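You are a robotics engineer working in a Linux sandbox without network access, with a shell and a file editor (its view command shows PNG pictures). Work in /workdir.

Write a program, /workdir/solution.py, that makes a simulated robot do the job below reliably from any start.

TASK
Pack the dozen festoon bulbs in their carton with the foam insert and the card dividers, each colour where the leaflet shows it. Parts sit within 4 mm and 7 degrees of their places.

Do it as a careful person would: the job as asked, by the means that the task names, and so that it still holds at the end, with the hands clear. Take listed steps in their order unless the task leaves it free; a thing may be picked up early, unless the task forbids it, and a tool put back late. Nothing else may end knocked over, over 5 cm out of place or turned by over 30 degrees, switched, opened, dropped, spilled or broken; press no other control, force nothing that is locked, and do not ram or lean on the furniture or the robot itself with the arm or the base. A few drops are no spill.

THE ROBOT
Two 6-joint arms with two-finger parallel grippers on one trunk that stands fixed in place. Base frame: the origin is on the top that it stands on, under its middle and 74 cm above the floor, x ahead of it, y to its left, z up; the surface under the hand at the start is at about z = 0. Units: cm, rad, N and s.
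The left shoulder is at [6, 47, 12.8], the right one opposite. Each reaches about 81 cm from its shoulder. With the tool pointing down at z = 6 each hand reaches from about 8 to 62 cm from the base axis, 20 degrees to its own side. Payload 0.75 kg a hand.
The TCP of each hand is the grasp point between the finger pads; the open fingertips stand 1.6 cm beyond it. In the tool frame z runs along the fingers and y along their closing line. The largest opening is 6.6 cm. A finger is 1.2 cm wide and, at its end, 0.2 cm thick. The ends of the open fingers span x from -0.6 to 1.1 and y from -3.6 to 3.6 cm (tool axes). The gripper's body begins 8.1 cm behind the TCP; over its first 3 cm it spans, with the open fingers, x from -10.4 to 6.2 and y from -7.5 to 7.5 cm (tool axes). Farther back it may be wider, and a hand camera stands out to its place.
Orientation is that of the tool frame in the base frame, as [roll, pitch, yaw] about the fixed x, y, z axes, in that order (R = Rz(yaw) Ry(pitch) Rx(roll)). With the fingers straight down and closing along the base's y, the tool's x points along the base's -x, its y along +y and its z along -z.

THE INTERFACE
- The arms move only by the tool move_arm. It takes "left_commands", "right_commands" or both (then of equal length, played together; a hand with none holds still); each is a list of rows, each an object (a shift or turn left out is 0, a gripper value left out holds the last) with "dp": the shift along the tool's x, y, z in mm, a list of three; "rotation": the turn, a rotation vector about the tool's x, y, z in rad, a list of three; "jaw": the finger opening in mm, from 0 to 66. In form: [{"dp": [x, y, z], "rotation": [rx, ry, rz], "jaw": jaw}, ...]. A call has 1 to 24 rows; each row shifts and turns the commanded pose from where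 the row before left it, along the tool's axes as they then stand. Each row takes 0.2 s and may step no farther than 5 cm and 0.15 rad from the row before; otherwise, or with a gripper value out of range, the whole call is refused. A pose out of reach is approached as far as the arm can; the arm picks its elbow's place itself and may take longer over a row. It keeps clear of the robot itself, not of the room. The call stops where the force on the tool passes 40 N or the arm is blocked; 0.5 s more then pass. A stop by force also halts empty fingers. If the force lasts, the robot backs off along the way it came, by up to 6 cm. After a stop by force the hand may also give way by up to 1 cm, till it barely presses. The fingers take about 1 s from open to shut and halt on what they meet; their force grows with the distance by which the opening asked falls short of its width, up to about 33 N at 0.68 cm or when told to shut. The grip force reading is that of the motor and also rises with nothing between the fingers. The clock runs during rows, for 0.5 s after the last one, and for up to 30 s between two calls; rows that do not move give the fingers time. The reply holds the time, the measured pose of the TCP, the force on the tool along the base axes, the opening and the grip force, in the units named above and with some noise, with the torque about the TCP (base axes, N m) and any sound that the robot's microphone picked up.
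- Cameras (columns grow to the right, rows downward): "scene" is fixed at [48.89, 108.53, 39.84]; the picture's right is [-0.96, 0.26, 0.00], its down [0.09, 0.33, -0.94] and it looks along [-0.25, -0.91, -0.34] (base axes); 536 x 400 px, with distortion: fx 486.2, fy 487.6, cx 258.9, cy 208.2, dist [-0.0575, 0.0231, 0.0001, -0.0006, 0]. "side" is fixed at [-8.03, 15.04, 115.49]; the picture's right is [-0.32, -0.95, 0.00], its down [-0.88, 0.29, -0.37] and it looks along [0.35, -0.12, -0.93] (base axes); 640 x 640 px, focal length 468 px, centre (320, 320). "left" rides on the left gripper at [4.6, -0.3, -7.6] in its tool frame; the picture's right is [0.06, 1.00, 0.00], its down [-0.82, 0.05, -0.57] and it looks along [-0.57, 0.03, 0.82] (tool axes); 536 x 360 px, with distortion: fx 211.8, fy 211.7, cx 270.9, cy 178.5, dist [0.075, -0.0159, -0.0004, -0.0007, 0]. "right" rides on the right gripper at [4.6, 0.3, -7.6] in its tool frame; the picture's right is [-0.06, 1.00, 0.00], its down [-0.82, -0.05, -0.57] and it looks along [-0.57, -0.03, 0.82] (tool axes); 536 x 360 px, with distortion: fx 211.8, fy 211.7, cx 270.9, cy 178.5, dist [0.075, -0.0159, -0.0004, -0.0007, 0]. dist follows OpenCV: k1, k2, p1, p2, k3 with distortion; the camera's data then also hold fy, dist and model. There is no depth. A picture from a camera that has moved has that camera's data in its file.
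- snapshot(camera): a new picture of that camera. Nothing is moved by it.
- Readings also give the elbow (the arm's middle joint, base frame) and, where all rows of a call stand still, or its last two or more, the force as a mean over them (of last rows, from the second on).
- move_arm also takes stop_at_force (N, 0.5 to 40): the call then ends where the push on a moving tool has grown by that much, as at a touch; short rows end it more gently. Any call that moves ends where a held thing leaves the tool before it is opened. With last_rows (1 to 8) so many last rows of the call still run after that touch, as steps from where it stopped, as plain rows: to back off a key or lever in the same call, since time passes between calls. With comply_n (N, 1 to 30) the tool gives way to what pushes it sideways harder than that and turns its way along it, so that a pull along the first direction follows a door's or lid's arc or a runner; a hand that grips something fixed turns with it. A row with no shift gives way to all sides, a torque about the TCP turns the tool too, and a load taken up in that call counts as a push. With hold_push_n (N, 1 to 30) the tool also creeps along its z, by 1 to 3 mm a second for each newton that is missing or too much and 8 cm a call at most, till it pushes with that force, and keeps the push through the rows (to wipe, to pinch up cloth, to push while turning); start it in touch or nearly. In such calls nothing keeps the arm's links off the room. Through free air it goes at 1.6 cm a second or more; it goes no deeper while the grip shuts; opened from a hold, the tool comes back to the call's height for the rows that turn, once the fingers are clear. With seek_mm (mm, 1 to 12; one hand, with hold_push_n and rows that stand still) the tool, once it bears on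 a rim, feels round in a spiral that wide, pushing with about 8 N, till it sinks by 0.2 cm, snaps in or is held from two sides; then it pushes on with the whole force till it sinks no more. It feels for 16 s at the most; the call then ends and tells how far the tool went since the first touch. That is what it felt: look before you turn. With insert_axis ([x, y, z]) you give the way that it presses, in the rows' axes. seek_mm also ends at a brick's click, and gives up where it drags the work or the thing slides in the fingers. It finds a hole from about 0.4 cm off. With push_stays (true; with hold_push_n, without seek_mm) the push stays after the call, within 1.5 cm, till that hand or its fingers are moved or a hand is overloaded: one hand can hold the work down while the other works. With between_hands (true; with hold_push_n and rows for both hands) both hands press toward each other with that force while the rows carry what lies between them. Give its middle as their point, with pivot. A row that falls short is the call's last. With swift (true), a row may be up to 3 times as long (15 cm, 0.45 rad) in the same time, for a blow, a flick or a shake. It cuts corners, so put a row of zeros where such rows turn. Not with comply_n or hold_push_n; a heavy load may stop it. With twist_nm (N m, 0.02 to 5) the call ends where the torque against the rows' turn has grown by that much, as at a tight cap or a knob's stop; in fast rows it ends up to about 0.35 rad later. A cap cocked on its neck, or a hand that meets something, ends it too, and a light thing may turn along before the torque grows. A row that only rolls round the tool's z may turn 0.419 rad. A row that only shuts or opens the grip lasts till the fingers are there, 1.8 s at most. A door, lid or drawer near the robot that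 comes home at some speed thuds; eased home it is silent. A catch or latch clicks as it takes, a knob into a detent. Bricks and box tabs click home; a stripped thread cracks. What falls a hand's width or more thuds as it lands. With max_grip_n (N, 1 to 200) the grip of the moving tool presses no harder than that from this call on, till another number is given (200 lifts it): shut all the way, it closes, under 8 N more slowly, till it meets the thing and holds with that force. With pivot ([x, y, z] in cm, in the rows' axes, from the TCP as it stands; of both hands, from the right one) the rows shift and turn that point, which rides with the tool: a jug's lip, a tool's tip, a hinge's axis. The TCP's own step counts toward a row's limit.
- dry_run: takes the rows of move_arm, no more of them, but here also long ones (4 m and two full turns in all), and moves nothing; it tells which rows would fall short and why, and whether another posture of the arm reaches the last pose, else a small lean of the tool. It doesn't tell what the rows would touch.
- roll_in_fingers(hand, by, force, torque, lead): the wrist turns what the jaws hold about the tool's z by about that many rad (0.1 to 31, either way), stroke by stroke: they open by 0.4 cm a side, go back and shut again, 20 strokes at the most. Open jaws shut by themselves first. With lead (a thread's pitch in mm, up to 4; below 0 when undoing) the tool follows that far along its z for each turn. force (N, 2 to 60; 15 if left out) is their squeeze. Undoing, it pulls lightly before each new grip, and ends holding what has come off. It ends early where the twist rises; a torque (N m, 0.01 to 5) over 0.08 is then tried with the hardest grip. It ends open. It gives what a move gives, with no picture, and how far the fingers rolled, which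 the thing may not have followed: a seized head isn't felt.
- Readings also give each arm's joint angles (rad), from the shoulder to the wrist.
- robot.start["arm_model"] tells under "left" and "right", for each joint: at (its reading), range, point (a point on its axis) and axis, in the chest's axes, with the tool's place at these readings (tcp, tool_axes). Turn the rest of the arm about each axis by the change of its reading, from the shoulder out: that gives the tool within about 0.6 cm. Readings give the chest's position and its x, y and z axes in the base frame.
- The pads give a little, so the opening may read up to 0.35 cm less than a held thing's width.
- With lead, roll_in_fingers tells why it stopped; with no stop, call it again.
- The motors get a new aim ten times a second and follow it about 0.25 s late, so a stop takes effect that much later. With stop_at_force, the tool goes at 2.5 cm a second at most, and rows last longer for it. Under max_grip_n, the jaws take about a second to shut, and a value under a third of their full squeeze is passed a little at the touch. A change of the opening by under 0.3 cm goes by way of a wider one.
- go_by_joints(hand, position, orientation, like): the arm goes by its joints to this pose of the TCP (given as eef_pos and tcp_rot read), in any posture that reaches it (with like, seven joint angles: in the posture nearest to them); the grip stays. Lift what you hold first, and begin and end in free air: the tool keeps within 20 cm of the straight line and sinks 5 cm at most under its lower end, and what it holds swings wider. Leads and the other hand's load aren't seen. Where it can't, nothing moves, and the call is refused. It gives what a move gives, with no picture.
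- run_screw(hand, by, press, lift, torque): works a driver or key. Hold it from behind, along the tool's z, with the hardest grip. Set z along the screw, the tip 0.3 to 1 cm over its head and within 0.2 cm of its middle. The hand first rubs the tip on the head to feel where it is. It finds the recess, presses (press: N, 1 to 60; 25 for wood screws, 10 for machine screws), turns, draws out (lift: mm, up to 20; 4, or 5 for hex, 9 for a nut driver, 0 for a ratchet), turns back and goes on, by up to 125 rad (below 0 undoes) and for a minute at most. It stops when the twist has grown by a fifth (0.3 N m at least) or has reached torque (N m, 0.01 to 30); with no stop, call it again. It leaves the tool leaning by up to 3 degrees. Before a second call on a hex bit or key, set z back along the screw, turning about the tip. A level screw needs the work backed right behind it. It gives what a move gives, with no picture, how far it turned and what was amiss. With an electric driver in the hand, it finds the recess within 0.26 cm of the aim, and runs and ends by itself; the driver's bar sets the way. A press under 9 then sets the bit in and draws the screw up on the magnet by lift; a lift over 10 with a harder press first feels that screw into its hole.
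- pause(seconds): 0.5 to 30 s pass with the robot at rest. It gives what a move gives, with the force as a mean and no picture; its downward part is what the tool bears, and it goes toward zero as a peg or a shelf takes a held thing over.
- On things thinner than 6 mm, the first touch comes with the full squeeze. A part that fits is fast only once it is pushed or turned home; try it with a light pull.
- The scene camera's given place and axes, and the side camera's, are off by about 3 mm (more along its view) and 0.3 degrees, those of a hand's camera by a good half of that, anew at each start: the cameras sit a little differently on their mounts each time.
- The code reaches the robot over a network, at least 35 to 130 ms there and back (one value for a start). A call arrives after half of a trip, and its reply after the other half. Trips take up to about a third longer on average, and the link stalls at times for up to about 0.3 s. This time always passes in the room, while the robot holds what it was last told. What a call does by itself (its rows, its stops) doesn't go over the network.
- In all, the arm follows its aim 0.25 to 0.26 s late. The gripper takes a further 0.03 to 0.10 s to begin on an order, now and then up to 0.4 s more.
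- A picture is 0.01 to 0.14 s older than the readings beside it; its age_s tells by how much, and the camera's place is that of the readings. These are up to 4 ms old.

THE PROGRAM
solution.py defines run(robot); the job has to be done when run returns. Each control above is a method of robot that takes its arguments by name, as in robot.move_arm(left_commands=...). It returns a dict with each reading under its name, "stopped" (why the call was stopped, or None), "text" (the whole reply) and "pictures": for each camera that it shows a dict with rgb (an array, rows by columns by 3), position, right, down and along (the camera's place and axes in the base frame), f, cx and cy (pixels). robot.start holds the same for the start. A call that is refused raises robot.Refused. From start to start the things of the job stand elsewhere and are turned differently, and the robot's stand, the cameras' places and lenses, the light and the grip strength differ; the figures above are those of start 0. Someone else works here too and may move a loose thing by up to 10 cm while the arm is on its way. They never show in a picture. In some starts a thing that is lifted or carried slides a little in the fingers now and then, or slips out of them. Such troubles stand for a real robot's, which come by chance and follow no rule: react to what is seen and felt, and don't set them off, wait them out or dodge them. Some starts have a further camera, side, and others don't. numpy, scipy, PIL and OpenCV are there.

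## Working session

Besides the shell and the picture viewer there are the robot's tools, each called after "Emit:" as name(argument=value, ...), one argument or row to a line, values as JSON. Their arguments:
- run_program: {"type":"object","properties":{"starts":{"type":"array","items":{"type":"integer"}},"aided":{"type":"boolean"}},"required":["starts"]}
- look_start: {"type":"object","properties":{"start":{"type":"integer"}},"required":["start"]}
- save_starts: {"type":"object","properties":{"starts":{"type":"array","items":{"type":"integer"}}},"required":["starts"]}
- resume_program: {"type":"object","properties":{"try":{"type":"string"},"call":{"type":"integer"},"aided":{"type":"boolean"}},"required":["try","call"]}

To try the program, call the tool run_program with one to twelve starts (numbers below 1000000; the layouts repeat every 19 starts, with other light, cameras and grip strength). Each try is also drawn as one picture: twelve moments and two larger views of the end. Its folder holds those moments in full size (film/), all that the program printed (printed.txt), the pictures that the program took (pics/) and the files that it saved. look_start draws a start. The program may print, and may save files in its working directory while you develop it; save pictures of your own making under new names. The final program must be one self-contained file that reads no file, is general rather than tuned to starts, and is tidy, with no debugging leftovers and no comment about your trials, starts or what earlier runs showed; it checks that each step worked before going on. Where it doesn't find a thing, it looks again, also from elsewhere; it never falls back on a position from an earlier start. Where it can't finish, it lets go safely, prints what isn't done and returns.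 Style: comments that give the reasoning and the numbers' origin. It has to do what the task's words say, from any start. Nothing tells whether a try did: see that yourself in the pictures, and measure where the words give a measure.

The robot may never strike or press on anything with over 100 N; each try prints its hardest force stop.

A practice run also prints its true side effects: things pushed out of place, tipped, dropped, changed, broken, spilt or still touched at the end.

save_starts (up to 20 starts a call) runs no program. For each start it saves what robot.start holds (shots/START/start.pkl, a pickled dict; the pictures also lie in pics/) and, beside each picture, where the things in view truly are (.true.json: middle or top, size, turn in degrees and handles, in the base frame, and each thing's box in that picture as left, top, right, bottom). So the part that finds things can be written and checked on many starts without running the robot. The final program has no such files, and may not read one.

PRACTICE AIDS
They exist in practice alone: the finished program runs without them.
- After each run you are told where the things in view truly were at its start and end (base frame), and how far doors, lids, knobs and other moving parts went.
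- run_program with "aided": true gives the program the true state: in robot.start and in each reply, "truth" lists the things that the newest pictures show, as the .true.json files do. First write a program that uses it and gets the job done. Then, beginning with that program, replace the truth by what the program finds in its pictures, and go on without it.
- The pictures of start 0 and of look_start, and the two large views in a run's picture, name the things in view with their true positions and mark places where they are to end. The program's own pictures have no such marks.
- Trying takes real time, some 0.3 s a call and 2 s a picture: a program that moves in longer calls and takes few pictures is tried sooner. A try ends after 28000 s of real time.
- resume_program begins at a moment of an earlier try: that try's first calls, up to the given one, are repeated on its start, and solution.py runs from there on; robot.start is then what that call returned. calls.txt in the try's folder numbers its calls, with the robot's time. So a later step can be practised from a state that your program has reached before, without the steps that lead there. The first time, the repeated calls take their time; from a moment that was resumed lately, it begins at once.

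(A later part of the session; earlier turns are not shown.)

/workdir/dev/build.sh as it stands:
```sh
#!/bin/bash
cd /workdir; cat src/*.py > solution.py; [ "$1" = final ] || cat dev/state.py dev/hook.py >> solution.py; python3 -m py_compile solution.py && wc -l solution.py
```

```bash
cd /workdir; cat src/60_hands.py src/55_ways.py
```

```text
# ---------------------------------------------------------------------------
# Taking a part, lowering it into its place and letting go
# ---------------------------------------------------------------------------

CARRY = RIM + 2  # the height of a carried part's lowest point


def grip_at(point, axes, reach):
    """The tool's pose when this point lies between the pads, `reach` behind the fingertips."""
    return frame(point, axes) @ frame([-PAD_X, 0, reach - TIP_Z])


def backed(pose, way):
    return pose @ frame(-way * Z)


def stops_round(arm, pose):
    """Where the hand stops as it comes down to grip at this pose, and as it lifts."""
    return [arm.leant(stop) for stop in (backed(pose, 10), backed(pose, 4), pose, raised(pose, 4), raised(pose, CARRY))]


def fingertips(opening):
    return np.array([[PAD_X, side * opening / 2, TIP_Z] for side in (-1, 1)])


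class Hands(Scene):
    def __init__(self, robot):
        super().__init__(robot)
        self.site = Thing(self.belief, "site")  # where the held part is to end

    def workable(self, arm, gap, poses, opening, margin=1.0):
        """The least gap at these poses; below 0 also if one is out of reach."""
        least = np.inf
        for joints in map(arm.solve, poses):
            least = min(least, gap(joints, opening) if arm.allows(joints, margin) else -9)
            if least < -0.5:
                break
        return least

    def watch(self, worker, heading, poses):
        """Put the idle hand where its camera looks into the carton, clear of the other hand's poses.
        A hand's own camera sees a card only edge on, and a bulb nearly from above."""
        arm, stops = worker.other, [worker.solve(pose) for pose in poses]
        headings = np.sign(worker.shoulder[1]) * (heading + np.array([0, 0.2, -0.2, 0.4, 0.7]))
        options = [(heading, lean, way) for way in (34, 39, 46) for heading in headings for lean in (0.85, 0.7)]
        pose = next(self.viewpoints(arm, apply(self.bench.pose(), 7 * Z), options, stops), arm.pose(None, arm.home))
        if norm(arm.miss(pose, [0 * Z, 9 * X])) > 2:
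            self.travel(arm, pose)

    def take(self, arm, part, grip, opening, depth, doubts):
        """Grip a part, whose near side lies `depth` behind the fingertips, and lift it.
        It is looked at again at each stop, as someone may move it; the doubts are in the room's axes."""
        handed = part is arm.other.held
        self.travel(arm, stops_round(arm, part.pose() @ grip)[0])
        for way in (depth + 0.8, 0, 0):
            view = self.picture(arm.name)
            if way and part in self.bulbs:
                self.spot_bulbs(view)
            share = part in self.things and self.refit([view], part, [doubts], frame(axes=part.pose()[:3, :3].T))
            if share < (0.7 if part is self.foam else FOUND) and not handed:
                self.forget(part)
                raise Trouble(f"the {part.name} is not where it was")
            pose = part.pose() @ grip
            if way and self.workable(arm, self.clearance(arm, [part]), stops_round(arm, pose), opening, 0.5) < -0.3:
                raise Trouble(f"there is no room to grip the {part.name}")
            with contextlib.suppress(OutOfReach):
                arm.steer(arm.leant(backed(pose, way)), fingertips(opening), 0.2 if way else 0.11)
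            if norm(arm.miss(arm.leant(backed(pose, way)), fingertips(opening)), axis=1).max() > 0.6:
                raise Trouble(f"the fingers did not get round the {part.name}")
            if way:
                arm.jaws(opening)
        # Glass and foam are held firmly enough by well under the full 33 N.
        arm.jaws(0, 14 if part in self.bulbs else 20)
        if handed and not arm.grips(part):
            raise Trouble(f"the {arm.name} hand missed the {part.name}")
        part.put(arm, part.pose(), FIXED)
        arm.held, arm.gripped_at = part, arm.pose()
        if handed:
            arm.other.held = None
            arm.other.jaws(opening)
            arm.other.slide(backed(arm.other.pose(), 7))
        self.check_hold(arm)
        self.refit([self.picture(arm.name)], part, [[0.07, 0.1, 0.07, 0.02, 0.005, 0.015]], inv(part.pose()) @ arm.pose())
        self.rise(arm)
        self.check_hold(arm)

    def check_hold(self, arm):
        part = arm.held
        if not arm.grips(part):
            arm.held = None
            self.forget(part)
            raise Trouble(f"the {part.name} is not between the fingers")

    def rise(self, arm):
        """Straight up, slowly at first, until the fingers and what they hold are above the carton.
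        An empty hand goes 3 cm farther, to see what it has let go."""
        balls = np.r_[arm.balls(arm.joints)[13:], arm.load(arm.joints)]
        start, way = arm.pose(), CARRY + (0.3 if arm.held else 3.3) - (balls[:, 2] - balls[:, 3]).min()
        for height, pace in ((min(way - 1, 4), 1), (way, 1.8)):
            if height > 1:
                arm.slide(arm.leant(raised(start, height)), pace, free=height == way)

    def track(self, arm, turns=True):
        """Look at the held part, which may have slid between the pads. Tells how far it has turned."""
        self.check_hold(arm)
        part, before = arm.held, arm.held.pose()
        views, slid = [self.picture(hand.name) for hand in (arm, arm.other)], [0.4, 0.02, 0.6, 0.02, 0.1, 0.02]

        def refit(*doubts):
            pads = inv(part.pose()) @ arm.pose() @ frame([PAD_X, 0, 0.6])
            return self.refit(views, part, np.array(doubts) * [1, 1, 1, turns, turns, turns], pads)

        def swung(angle):
            self.belief.mean[part.slot][3:] = angle * arm.pose()[:3, 1] @ part.pose()[:3, :3]
            # Points count here, not shares: a neck that is turned out of sight misses none.
            return (refit(slid) > FOUND) * part.met / 200

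        if refit([0.02, 0.01, 0.02, 0.003, 0.004, 0.003], slid) < 0.5 and turns and part in self.bulbs:
            part.put(arm, part.pose(), FIXED)  # a globe can swing farther than edges are followed
            self.best_of(functools.partial(swung, angle) for angle in (0, -0.4, 0.4, -0.8, 0.8, -1.2, 1.2))
            part.put(arm, part.pose(), FIXED)
        return angle_between(before[:3, 2], part.pose()[:3, 2])

    def aim(self, arm, height, twist=FIXED):
        """The tool's pose that holds the part at this height above its site, moved by the twist."""
        return raised(self.site.pose() @ small_move(twist), height) @ inv(arm.held.pose()) @ arm.pose()

    def hold(self, arm, height, tolerance, twist=FIXED):
        feet = apply(inv(arm.pose()) @ arm.held.pose(), arm.held.shape.feet)
        arm.steer(self.aim(arm, height, twist), feet, tolerance)

    def sink(self, arm, pose):
        """Go down in short steps, and stop where the hand stays 0.7 cm behind: it then presses
        with about 15 N. Tells whether it got there."""
        start = arm.pose()
        change = six_of(inv(start) @ pose)
        count = int(norm(change[:3]) / 0.55) + 1
        for share in np.arange(1, count + 1) / count:
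            step = start @ small_move(share * change)
            arm.slide(step, free=False)
            if arm.pose()[2, 3] - step[2, 3] > 0.7:
                arm.slide(raised(arm.pose(), -0.1), free=False)
                return False
        return True

    def proud(self, part):
        """By how much the part's highest foot is above its site."""
        return apply(inv(self.site.pose()) @ part.pose(), part.shape.feet)[:, 2].max() - part.shape.feet[0][2]

    def let_go(self, arm, opening):
        part, arm.held = arm.held, None
        part.put(self.bench, self.site.pose(), FIXED)
        arm.jaws(opening)
        self.rise(arm)
        arm.jaws(OPEN)
        self.belief.doubt(self.carton.slot, [0.03, 0.03, 0, 0, 0, 0.002])  # its nest has some play

    def check_seat(self, part, doubts, play):
        """Look whether the part is on its site; from then on it counts as part of the carton."""
        part.put(self.bench, self.site.pose(), FIXED)
        if self.refit([self.picture(arm.name) for arm in self.arms], part, doubts) < FOUND:
            self.forget(part)
            raise Trouble(f"the {part.name} is not to be seen in its place")
        off = inv(self.site.pose()) @ part.pose()
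        if self.proud(part) > 0.35 or norm(off[:2, 3]) > play or norm(six_of(off)[3:]) > 0.1:
            raise Trouble(f"the {part.name} is not home")
        part.hang_on(self.carton)

    def put_back(self, arm):
        """Leave the held part where it was taken."""
        part = arm.held
        self.travel(arm, arm.leant(raised(arm.gripped_at, CARRY)))
        arm.steer(arm.leant(raised(arm.gripped_at, 4.5)), fingertips(0), 0.15)
        self.sink(arm, arm.gripped_at)
        self.site.put(self.bench, arm.gripped_at @ part.on_parent(), FIXED)
        self.let_go(arm, part.shape.thickness + 0.6)
        self.forget(part)

    def recover(self, unload=False):
        """After a step that failed, bring both hands into free air, with or without what they hold."""
        for arm in self.arms:
            if arm.held:
                arm.send([STILL] * 5)  # empty fingers need a second to shut
                with contextlib.suppress(Trouble):
                    self.check_hold(arm)
            if not arm.held and arm.opening < OPEN - 0.5:
                arm.jaws(arm.opening + 0.5)
            with contextlib.suppress(OutOfReach):  # the next way is planned from wherever it got
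                self.rise(arm)
            if arm.held and unload:
                self.put_back(arm)
            if not arm.held and arm.opening < OPEN - 0.2:
                arm.jaws(OPEN)

    def persist(self, step, *details, tries=15):
        """Repeat a step until it gives a result. Every fifth try begins with a new grip."""
        for count in range(tries):
            try:
                self.recover(unload=count % 5 == 0)
                result = step(*details)
                if result:
                    return result
            except (Trouble, self.robot.Refused, ValueError, cv2.error) as trouble:  # the last two: nothing to fit on
                print(f"Trying again: {trouble}.")
        return None

    # Room to move

    def clearance(self, arm, spare=(), stops=(), floor=-np.inf):
        """A function that gives, for joints and an opening, the least gap between the arm, with
        what it holds, and everything but the spared things. The other arm counts where it is and
        at its coming stops."""
        others = [(thing.shape, inv(thing.pose())) for thing in self.things if thing not in (*spare, arm.held)]
        partner = np.vstack([arm.other.balls(joints) for joints in (arm.other.joints, *stops)])

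        def gap(joints, opening=None):
            balls = np.r_[arm.balls(joints, opening), arm.load(joints)]
            room = np.min([shape.distance(apply(back, balls[:, :3])) for shape, back in others], axis=0) - balls[:, 3]
            # The upper arm strays only a third as far from its way as the hand does.
            gaps = [3 * room[:5].min(), room[5:].min(), (balls[:, 2] - balls[:, 3]).min() - floor]
            pairs = [(balls[13:], balls[:5])] + [(balls, partner)] * (arm.other not in spare)
            return min(gaps + [(cdist(a[:, :3], b[:, :3]) - a[:, 3:] - b[:, 3]).min() - 1.5 for a, b in pairs])

        return gap

    def travel(self, arm, pose):
        """Take the tool to a pose by the shortest way that keeps clear of everything, and above
        the bulbs' height, since someone may have moved one."""
        gap, ends = self.clearance(arm, floor=STEM + GLOBE), [arm.joints, arm.solve(pose)]
        if self.clearance(arm)(ends[1]) < 0 or not arm.allows(ends[1], 0.3):
            raise Trouble(f"the {arm.name} arm has no room where it is to go")
        tight = [(arm.pose(None, joints)[:3, 3], gap(joints)) for joints in ends]
        nodes = list(ends)
        for joints, pull, height in itertools.product(np.linspace(*ends, 5), (0, 0.4, 1), (0, 5, 11, 18)):
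            drawn_in = joints + pull * (arm.home - joints) * [0, 1, 1, 1, 1, 0]
            nodes += [arm.inverse(raised(arm.forward(drawn_in)[0], height))]
        nodes += [np.r_[swing[0], arm.home[1:5], joints[5]] for joints in ends for swing in (joints, arm.home)]
        nodes = np.array(ends + [joints for joints in nodes[2:] if arm.allows(joints)])

        @functools.lru_cache(None)
        def free(a, b):
            # 2.5 cm of room, except close to an end that has less.
            for joints in np.linspace(nodes[a], nodes[b], int(abs(nodes[b] - nodes[a]).max() / 0.03) + 3)[1:]:
                place = arm.pose(None, joints)[:3, 3]
                if gap(joints) < min(2.5, *(least - 0.3 + 0.2 * norm(place - end) for end, least in tight)):
                    return False
            return True

        lengths = cdist(nodes, nodes, w=[1, 1, 1, 0.3, 0.3, 0.1]) + 0.1
        while True:
            previous, route = dijkstra(lengths, indices=0, return_predecessors=True)[1], [1]
            if previous[1] < 0:
                raise Trouble(f"the {arm.name} arm finds no free way")
            while route[0]:
                route.insert(0, previous[route[0]])
            blocked = next((leg for leg in zip(route, route[1:]) if not free(*leg)), None)
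            if not blocked:
                break
            lengths[blocked] = np.inf
        for node in route[1:]:
            arm.swing(nodes[node])

    def viewpoints(self, arm, target, options, stops=()):
        """The free poses from which the hand's camera sees the target past its fingers.
        An option is a heading, a lean and a distance."""
        gap = self.clearance(arm, stops=stops, floor=STEM + GLOBE)
        for heading, lean, distance in options:
            axes = tool_axes(heading, lean)
            pose = frame(target - axes @ (arm.mount[:3, 3] + distance * rot(-0.22 * Y) @ Z), axes)
            joints = arm.solve(pose)
            if arm.allows(joints) and gap(joints) > 3:
                yield pose

    def look_at(self, arm, target, options):
        """Go to the first of these viewpoints that is free, if there is one."""
        for pose in itertools.islice(self.viewpoints(arm, target, options), 1):
            self.travel(arm, pose)
```

```bash
cd /workdir; cat src/50_scene.py
```

```text
# ---------------------------------------------------------------------------
# Finding and following things
# ---------------------------------------------------------------------------


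FIXED = (0,) * 6
FOUND = 0.42  # a model in the right place meets half of its edges or more, one in a wrong place a third


def flat(shift, turn):
    """Doubts about a thing that lies on the table."""
    return [shift, shift, 0.02, 0.001, 0.001, turn]


def brown_cover(view):
    """A function of the camera's pose in the bench's frame: how much more brown than anything else
    the carton and the racked dividers would cover in the picture."""
    solid = Shape()
    solid.box(-CARTON_OUT + 2 * Z, CARTON_OUT + RIM * Z)
    for size, y in zip(CARDS, RACK_Y):
        solid.box([-size[0], y - size[1], 2], size + [0, y, RACK_FLOOR])
    pixels = np.mgrid[4:view.free.shape[1]:7, 4:view.free.shape[0]:7].reshape(2, -1).T
    pixels = pixels[view.shows(pixels)]
    ends, brown = 300 * view.rays(pixels), cardness(sample(view.rgb, pixels)) - 0.5
    return lambda camera: brown[solid.hides(camera[:3, 3], apply(camera, ends))].sum()


class Scene:
    def __init__(self, robot):
        self.robot, self.belief, self.things = robot, Belief(), []
        self.left, self.right = self.arms = [Arm(robot, name, self.belief) for name in ("left", "right")]
        self.left.other, self.right.other = self.right, self.left
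        self.cameras = {name: Thing(self.belief, name, None, None, View(picture).told, [0.3, 0.3, 0.6] + [0.006] * 3)
                        for name, picture in robot.start["pictures"].items() if name in ("scene", "side")}
        self.casts = {name: colour_cast(picture["rgb"]) for name, picture in robot.start["pictures"].items()}
        self.fixed = sorted(self.cameras, reverse=True)
        self.cameras.update(left=self.left.camera, right=self.right.camera)
        self.feet = self.add("robot", robot_base_shape([arm.shoulder for arm in self.arms]))
        self.bench = self.add("bench", furniture_shape())
        self.carton = self.add("carton", carton_shape(), self.bench)
        self.tray = self.add("tray", tray_shape(), self.bench, np.eye(4), flat(0.2, 0.008))
        self.rack = Thing(self.belief, "rack", None, self.bench, np.eye(4), flat(0.2, 0.008))
        self.cards = [self.add("long divider" if size is LONG else "short divider", card_shape(size),
                               self.rack, frame([0, y, RACK_FLOOR]), [0.1, 0.04, 0.02, 0.03, 0.001, 0.004])
                      for size, y in zip(CARDS, RACK_Y)]
        self.leaflet = self.add("leaflet", leaflet_shape(), self.bench, frame([30, 0, 0]))
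        self.foam = Thing(self.belief, "foam insert", foam_shape())

    def add(self, *description):
        self.things.append(Thing(self.belief, *description))
        return self.things[-1]

    def picture(self, name, taken=None):
        view = View((taken or self.robot.snapshot(camera=name))["pictures"][name], self.casts[name])
        view.camera = self.cameras[name]
        if view.camera.parent:
            view.camera.parent.fingers.shape.blot_out(view, inv(view.camera.pose()) @ view.camera.parent.pose())
        return view

    def fit(self, views, things):
        """Correct the belief by these things' edges. Gives, for each thing that is in view, the
        share of its edges that was met. One that does not count as FOUND is left out of the fit."""
        everything = self.things + [arm.fingers for arm in self.arms]
        things, shares = list(things), {}

        def shape_in(view, thing):
            if thing.parent is view.camera.parent and thing not in self.things or thing in things:
                # The own fingers tell how the camera sits on its hand.
                return thing.shape.seen_from((inv(thing.pose()) @ view.camera.pose())[:3, 3])
            return thing.shape.as_cover()

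        def poses_at(state):
            cameras = inv([view.camera.pose(state) for view in views])
            return cameras[:, None] @ np.array([thing.pose(state) for thing in everything])

        for view in views:  # lens and light shift the edges a little, and differently in each picture
            self.belief.doubt(view.camera.slot, [0.005] * 3 + [0.0003] * 3)
        while things:
            sights = [(view, [shape_in(view, thing) for thing in everything]) for view in views]
            mean, cov, tally = align(sights, poses_at, self.belief.mean, self.belief.cov)
            tally = {thing: tally[:, everything.index(thing)].sum(0) for thing in things}
            for thing, (thing.met, count) in tally.items():
                if count >= 8:
                    shares[thing] = thing.met / count
            things = [thing for thing, (met, count) in tally.items() if met >= FOUND * count]
            if len(things) == len(tally):
                self.belief.mean, self.belief.cov = mean, cov
                break
        return shares

    def best_of(self, trials):
        """Run each trial from the same belief, and keep the outcome of the one that scores best.
        A later one has to be clearly better; none is run after a score of 0.8."""
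        before, best = (self.belief.mean, self.belief.cov), (-1,)
        for trial in trials:
            self.belief.mean, self.belief.cov = (array.copy() for array in before)
            score = trial()
            if score > best[0] + 0.07:
                best = score, self.belief.mean, self.belief.cov
            if score > 0.8:
                break
        score, self.belief.mean, self.belief.cov = best
        return score

    def landmarks(self, *more):
        return [thing for thing in dict.fromkeys([self.carton, self.tray, self.foam, *self.cards, *more])
                if thing in self.things]

    def refit(self, views, part, doubts, about=np.eye(4)):
        """Fit a part that may have moved by any of the doubts, in the axes `about` of its own frame.
        Gives the share of its edges that was met."""
        moves = np.array([six_of(about @ small_move(step) @ inv(about)) for step in 1e-4 * np.eye(6)]).T / 1e-4
        shares = []

        def trial(sigmas):
            self.belief.cov[part.slot, part.slot] += (moves * sigmas) @ (moves * sigmas).T
            shares.append(self.fit(views, self.landmarks(part)))
            return shares[-1].get(part, 0)

        before = self.belief.mean.copy(), self.belief.cov.copy()
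        share = self.best_of(functools.partial(trial, sigmas) for sigmas in doubts)
        if len(views) > 1 and part is not self.carton and shares[0].get(self.carton, 1) < 0.55:
            # The carton is loose in its nest: a finger can push it, or lift it onto the nest's rim.
            self.belief.mean, self.belief.cov = before
            if self.refit(views, self.carton, [FIXED, flat(0.4, 0.02), [0.5, 0.5, 0.6, 0.05, 0.05, 0.03]]) < 0.25:
                raise Trouble("the carton is not to be seen in its nest")
            share = self.best_of(functools.partial(trial, sigmas) for sigmas in doubts)
        return share

    def spot_bench(self, views):
        """Put the carton and the racked dividers where their outline covers the most brown."""
        covers = [(brown_cover(view), view.camera.pose()) for view in views]

        def cover(place):
            return sum(cover_from(inv(frame(place)) @ camera) for cover_from, camera in covers)

        best = max(itertools.product(range(18, 52, 3), range(-24, 25, 3), [0]), key=cover)
        best = max(best + np.mgrid[-2:3, -2:3, :1].reshape(3, -1).T, key=cover)
        self.bench.put(None, frame(best), [1.5, 1.5, 0, 0, 0, 0.05])

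    def spot_hand(self, view):
        """A hand can be turned by 10 degrees from how it is read, which is farther than edges are
        followed. So it is first turned until that outline covers the most brown in its picture."""
        arm, cover_from = view.camera.parent, brown_cover(view)
        back, best = inv(self.bench.pose()), arm.pose()
        for step in (0.08, 0.03, 0.015):
            poses = [best @ frame(axes=rot(step * turn)) for turn in np.mgrid[-2:3, -2:3, -2:3].reshape(3, -1).T]
            best = max(poses, key=lambda pose: cover_from(back @ pose @ arm.mount))
        self.belief.learn(lambda state: six_of(inv(best) @ arm.pose(state))[3:], 0.025)

    def spot_foam(self, views):
        """Put the foam where its top's edges match best in these pictures, laid flat on its plane."""
        cell = 0.25
        ground = np.mgrid[5:75:cell, 5:85:cell, FOAM[2]:FOAM[2] + 1][..., 0].transpose(1, 2, 0)
        slopes = 0
        for view in views:
            points = apply(inv(view.camera.pose()), ground)
            pixels = view.project(points)
            light = cv2.GaussianBlur(np.log(sample(view.rgb, pixels).min(2) + 30), (0, 0), 1)
            slope = np.stack(np.gradient(light), -1) * (view.shows(pixels) & (points[..., 2] > 1))[..., None]
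            slopes = slopes + np.float32(cv2.GaussianBlur(slope / (norm(slope, axis=2, keepdims=True) + 0.03), (0, 0), 1.2))
        edges = foam_shape().edges
        half, found = int(16 / cell), []
        for yaw in np.arange(60) * np.pi / 60:
            axes = rot(Z * yaw)
            pattern = np.zeros((2 * half + 1, 2 * half + 1, 2), np.float32)
            spots = np.int32(np.round(edges[:, :3] @ axes[:2].T / cell)) + half
            np.add.at(pattern, tuple(spots.T), -edges[:, 6:9] @ axes[:2].T / len(edges))
            match = cv2.matchTemplate(slopes, pattern, cv2.TM_CCORR)
            row, column = np.unravel_index(match.argmax(), match.shape)
            found.append((match.max(), frame(ground[row + half, column + half] * [1, 1, 0], axes)))
        if self.foam not in self.things:
            self.things.append(self.foam)
        self.foam.put(None, max(found, key=lambda pair: pair[0])[1], flat(0.8, 0.05))

    def spot_leaflet(self, views):
        """Put the leaflet where it is brightest inside its rim, compared with outside."""
        rim = self.leaflet.shape.edges[::10]
        probes = np.array([rim[:, :3] + way * rim[:, 6:9] for way in (-0.8, 0.8, 2)])
        lean = rot(-Y * np.pi / 3)
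        poses = self.bench.pose() @ np.array([frame([x, y, 0.5], rot(Z * yaw) @ lean) for x, y, yaw in itertools.product(
            range(12, 25), range(-14, 18), np.linspace(-0.2, 0.2, 9))])
        contrast = 0
        for view in views:
            seen = inv(view.camera.pose()) @ poses
            pixels = view.project(probes @ seen[:, None, :3, :3].swapaxes(2, 3) + seen[:, None, None, :3, 3])
            light = np.log(sample(view.rgb.min(2), pixels) + 20)
            step = np.tanh(4 * (light[:, 0] - light[:, 1:].max(1)))
            contrast = contrast + ((step - 0.2) * view.shows(pixels).all(1)).sum(1)
        self.leaflet.put(self.bench, poses[contrast.argmax()], [0.6] * 3 + [0.025] * 3)
        # The sheet is no precise part, so nothing else is corrected by it.
        kept = self.belief.mean.copy(), self.belief.cov.copy()
        share = self.fit(views, [self.leaflet]).get(self.leaflet, 0)
        found = inv(self.bench.pose()) @ self.leaflet.pose()
        self.belief.mean, self.belief.cov = kept
        self.leaflet.put(self.bench, self.bench.pose() @ found, FIXED)
        paper = apply(self.leaflet.pose(), np.mgrid[2:28:0.7, -19:19:0.7, 0.1:1].reshape(3, -1).T)
        for view in views:  # its paper is the surest white
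            seen = apply(inv(view.camera.pose()), paper[self.sees(view, paper, 0)])
            if share > FOUND and len(seen) > 200:
                cast = self.casts[view.camera.name]
                self.casts[view.camera.name] = colour_cast(cast * sample(view.rgb, view.project(seen)))

    def sees(self, view, points, size, camera=None, spare=()):
        """Which balls of this size round these points the camera sees, from its place or another."""
        camera = view.camera.pose() if camera is None else camera
        seen = apply(inv(camera), points)
        around = seen[:, None] + size * np.array([X, -X, Y, -Y])
        clear = view.shows(view.project(around)).all(1) & (seen[:, 2] > 3)
        for thing in self.things:
            if thing not in spare:
                back = inv(thing.pose())
                clear &= ~thing.shape.hides(apply(back, camera[:3, 3]), apply(back, points))
        return clear

    def colours_at(self, view, points):
        pixels = view.project(apply(inv(view.camera.pose()), points))
        return glassness(sample(view.rgb, pixels)) * view.shows(pixels)[..., None]

    def read_chart(self, view):
        """The colours in the leaflet's view from above, far row first, or None."""
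        dots = np.array([[row, column, 0] for row in (1, 0, -1) for column in (1.5, 0.5, -0.5, -1.5)]) * CHART_PITCH
        shifts = np.mgrid[-2:2.1:0.2, -2:2.1:0.2, :1].reshape(3, -1).T
        spots = CHART + shifts[:, None, None] + dots[:, None] + 0.45 * np.array([X, -X, Y, -Y])
        shown = self.colours_at(view, apply(self.leaflet.pose(), spots)).mean(2)
        shown = shown[shown.max(2).sum(1).argmax()]
        return shown.argmax(1).tolist() if shown.max(1).min() > 0.7 else None

    @property
    def bulbs(self):
        return [thing for thing in self.things if isinstance(thing.shape, BulbShape)]

    def loose_bulbs(self):
        return [bulb for bulb in self.bulbs if bulb.parent is self.bench]

    def in_carton(self, point):
        return (abs(apply(inv(self.carton.pose()), point)) < CARTON_OUT)[:2].all()

    def neck_match(self, view, bulb, ups):
        """For each direction of the bulb's axis: the area (cm2) of its neck that would then show beside
        the globe where the picture has its colour, less the area where it has not."""
        eye, centre = view.camera.pose()[:3, 3], bulb.pose()[:3, 3]
        points = centre + np.mgrid[-4:4.1:0.2, -4:4.1:0.2, :1].reshape(3, -1).T @ turn_onto(Z, centre - eye).T
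        clear = self.sees(view, points, 0, spare=[bulb, self.bench])
        for other in self.bulbs:  # one that stands behind it must not pass for its neck
            if other is not bulb and other.shape.colour == bulb.shape.colour:
                back = inv(other.pose())
                clear &= ~other.shape.hides(apply(back, eye), apply(back, eye + 9 * (points - eye)))
        rays = unit(points - eye)
        balls = centre - eye - np.reshape([1.6, 2.2], (2, 1, 1)) * ups
        neck = ((balls * balls).sum(2, keepdims=True) - (balls @ rays.T) ** 2 < 1.42 ** 2).any(0)
        neck &= clear & (norm(np.cross(centre - eye, rays), axis=1) > GLOBE)
        return 0.2 ** 2 * neck @ (2 * self.colours_at(view, points)[:, bulb.shape.colour] - 1)

    def likeliest_axis(self, views, bulb, tilts=np.arange(0.15, 2, 0.15)):
        """The bulb's axis as these pictures show it, and by how much that suits them better than
        the believed one. Glints and shadows alone make up to 1.3 cm2."""
        ups = np.array([bulb.pose()[:3, 2]] + [rot(Z * yaw) @ rot(Y * tilt) @ Z for tilt in tilts for yaw in np.arange(72) * np.pi / 36])
        match = sum(self.neck_match(view, bulb, ups) for view in views)
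        gains, ups = match[1:] - match[0], ups[1:]
        alike = (gains > gains.max() - 0.3) & (ups @ ups[gains.argmax()] > 0.9)
        return unit(ups[alike].mean(0)), gains.max()

    def spot_bulbs(self, view):
        """Bring the list of loose bulbs up to date with a picture from a hand."""
        camera, bench, spotted = view.camera.pose(), self.bench.pose(), {}
        for bulb in self.loose_bulbs():
            probes = bulb.pose()[:3, 3] + np.r_[np.eye(3), -np.eye(3)]
            if (self.sees(view, probes, 0.5, spare=[bulb]).all()
                    and self.colours_at(view, probes)[:, bulb.shape.colour].mean() < 0.25):
                self.forget(bulb)
        for colour, ray, angle in find_globes(view):
            way = GLOBE / np.sin(angle)
            centre, ray = apply(camera, ray * way), camera[:3, :3] @ ray
            if way > 42 or not 0.5 < centre[2] < (11.5 if self.in_carton(centre) else 8) or apply(inv(bench), centre)[1] > 45:
                continue
            # The way to a globe is far less sure than its direction, above all if it is half hidden.
            offs = {bulb: bulb.pose()[:3, 3] - centre for bulb in self.bulbs if bulb.shape.colour == colour}
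            near = [bulb for bulb, off in offs.items()
                    if norm(off) < 4.4 or bulb.parent is not self.bench and norm(np.cross(off, ray)) < 2.5]
            bulb = min(near, key=lambda bulb: norm(offs[bulb]), default=None)
            if bulb is None:
                bulb = self.add(COLOURS[colour] + " bulb", BulbShape(colour), self.bench)
            elif bulb.parent is not self.bench or way > max(bulb.seen_from, 22) and norm(np.cross(offs[bulb], ray)) < 1:
                continue
            height = GLOBE if centre[2] < (GLOBE + STEM) / 2 else STEM + 0.1
            height = np.clip(height, centre[2] - way ** 2 / 800, centre[2] + way ** 2 / 800)
            bulb.seen_from = way
            spotted.setdefault(bulb, bulb.pose()[:3, :3])
            bulb.put(self.bench, frame(centre + ray * (height - centre[2]) / ray[2]), FIXED)
        for bulb, axes in spotted.items():
            centre = bulb.pose()[:3, 3]
            on_table = centre[2] < (GLOBE + STEM) / 2
            up, gain = self.likeliest_axis([view], bulb, *[[LYING]] * int(on_table))
            tilted = on_table or gain > 2 and bulb.seen_from < 25  # it may also lie on the tray, or lean in a cell
            # It keeps its turn about its own axis, so that a grip that is planned on it stays valid.
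            bulb.put(self.bench, frame(centre, turn_onto(axes[:, 2], up if tilted else Z) @ axes), FIXED)

    def forget(self, part):
        """It is no longer known where the part is."""
        part.put(None, np.eye(4), FIXED)
        self.things = [thing for thing in self.things if thing is not part]
```

```bash
cd /workdir; dev/build.sh final; cp solution.py dev/sol_034.py; cp -r src dev/src_034; grep -n "open(\|pickle\|truth\|imwrite" solution.py; python3 -m pyflakes solution.py 2>&1 | head
```

```text
2064 solution.py
python3.13: No module named pyflakes
```

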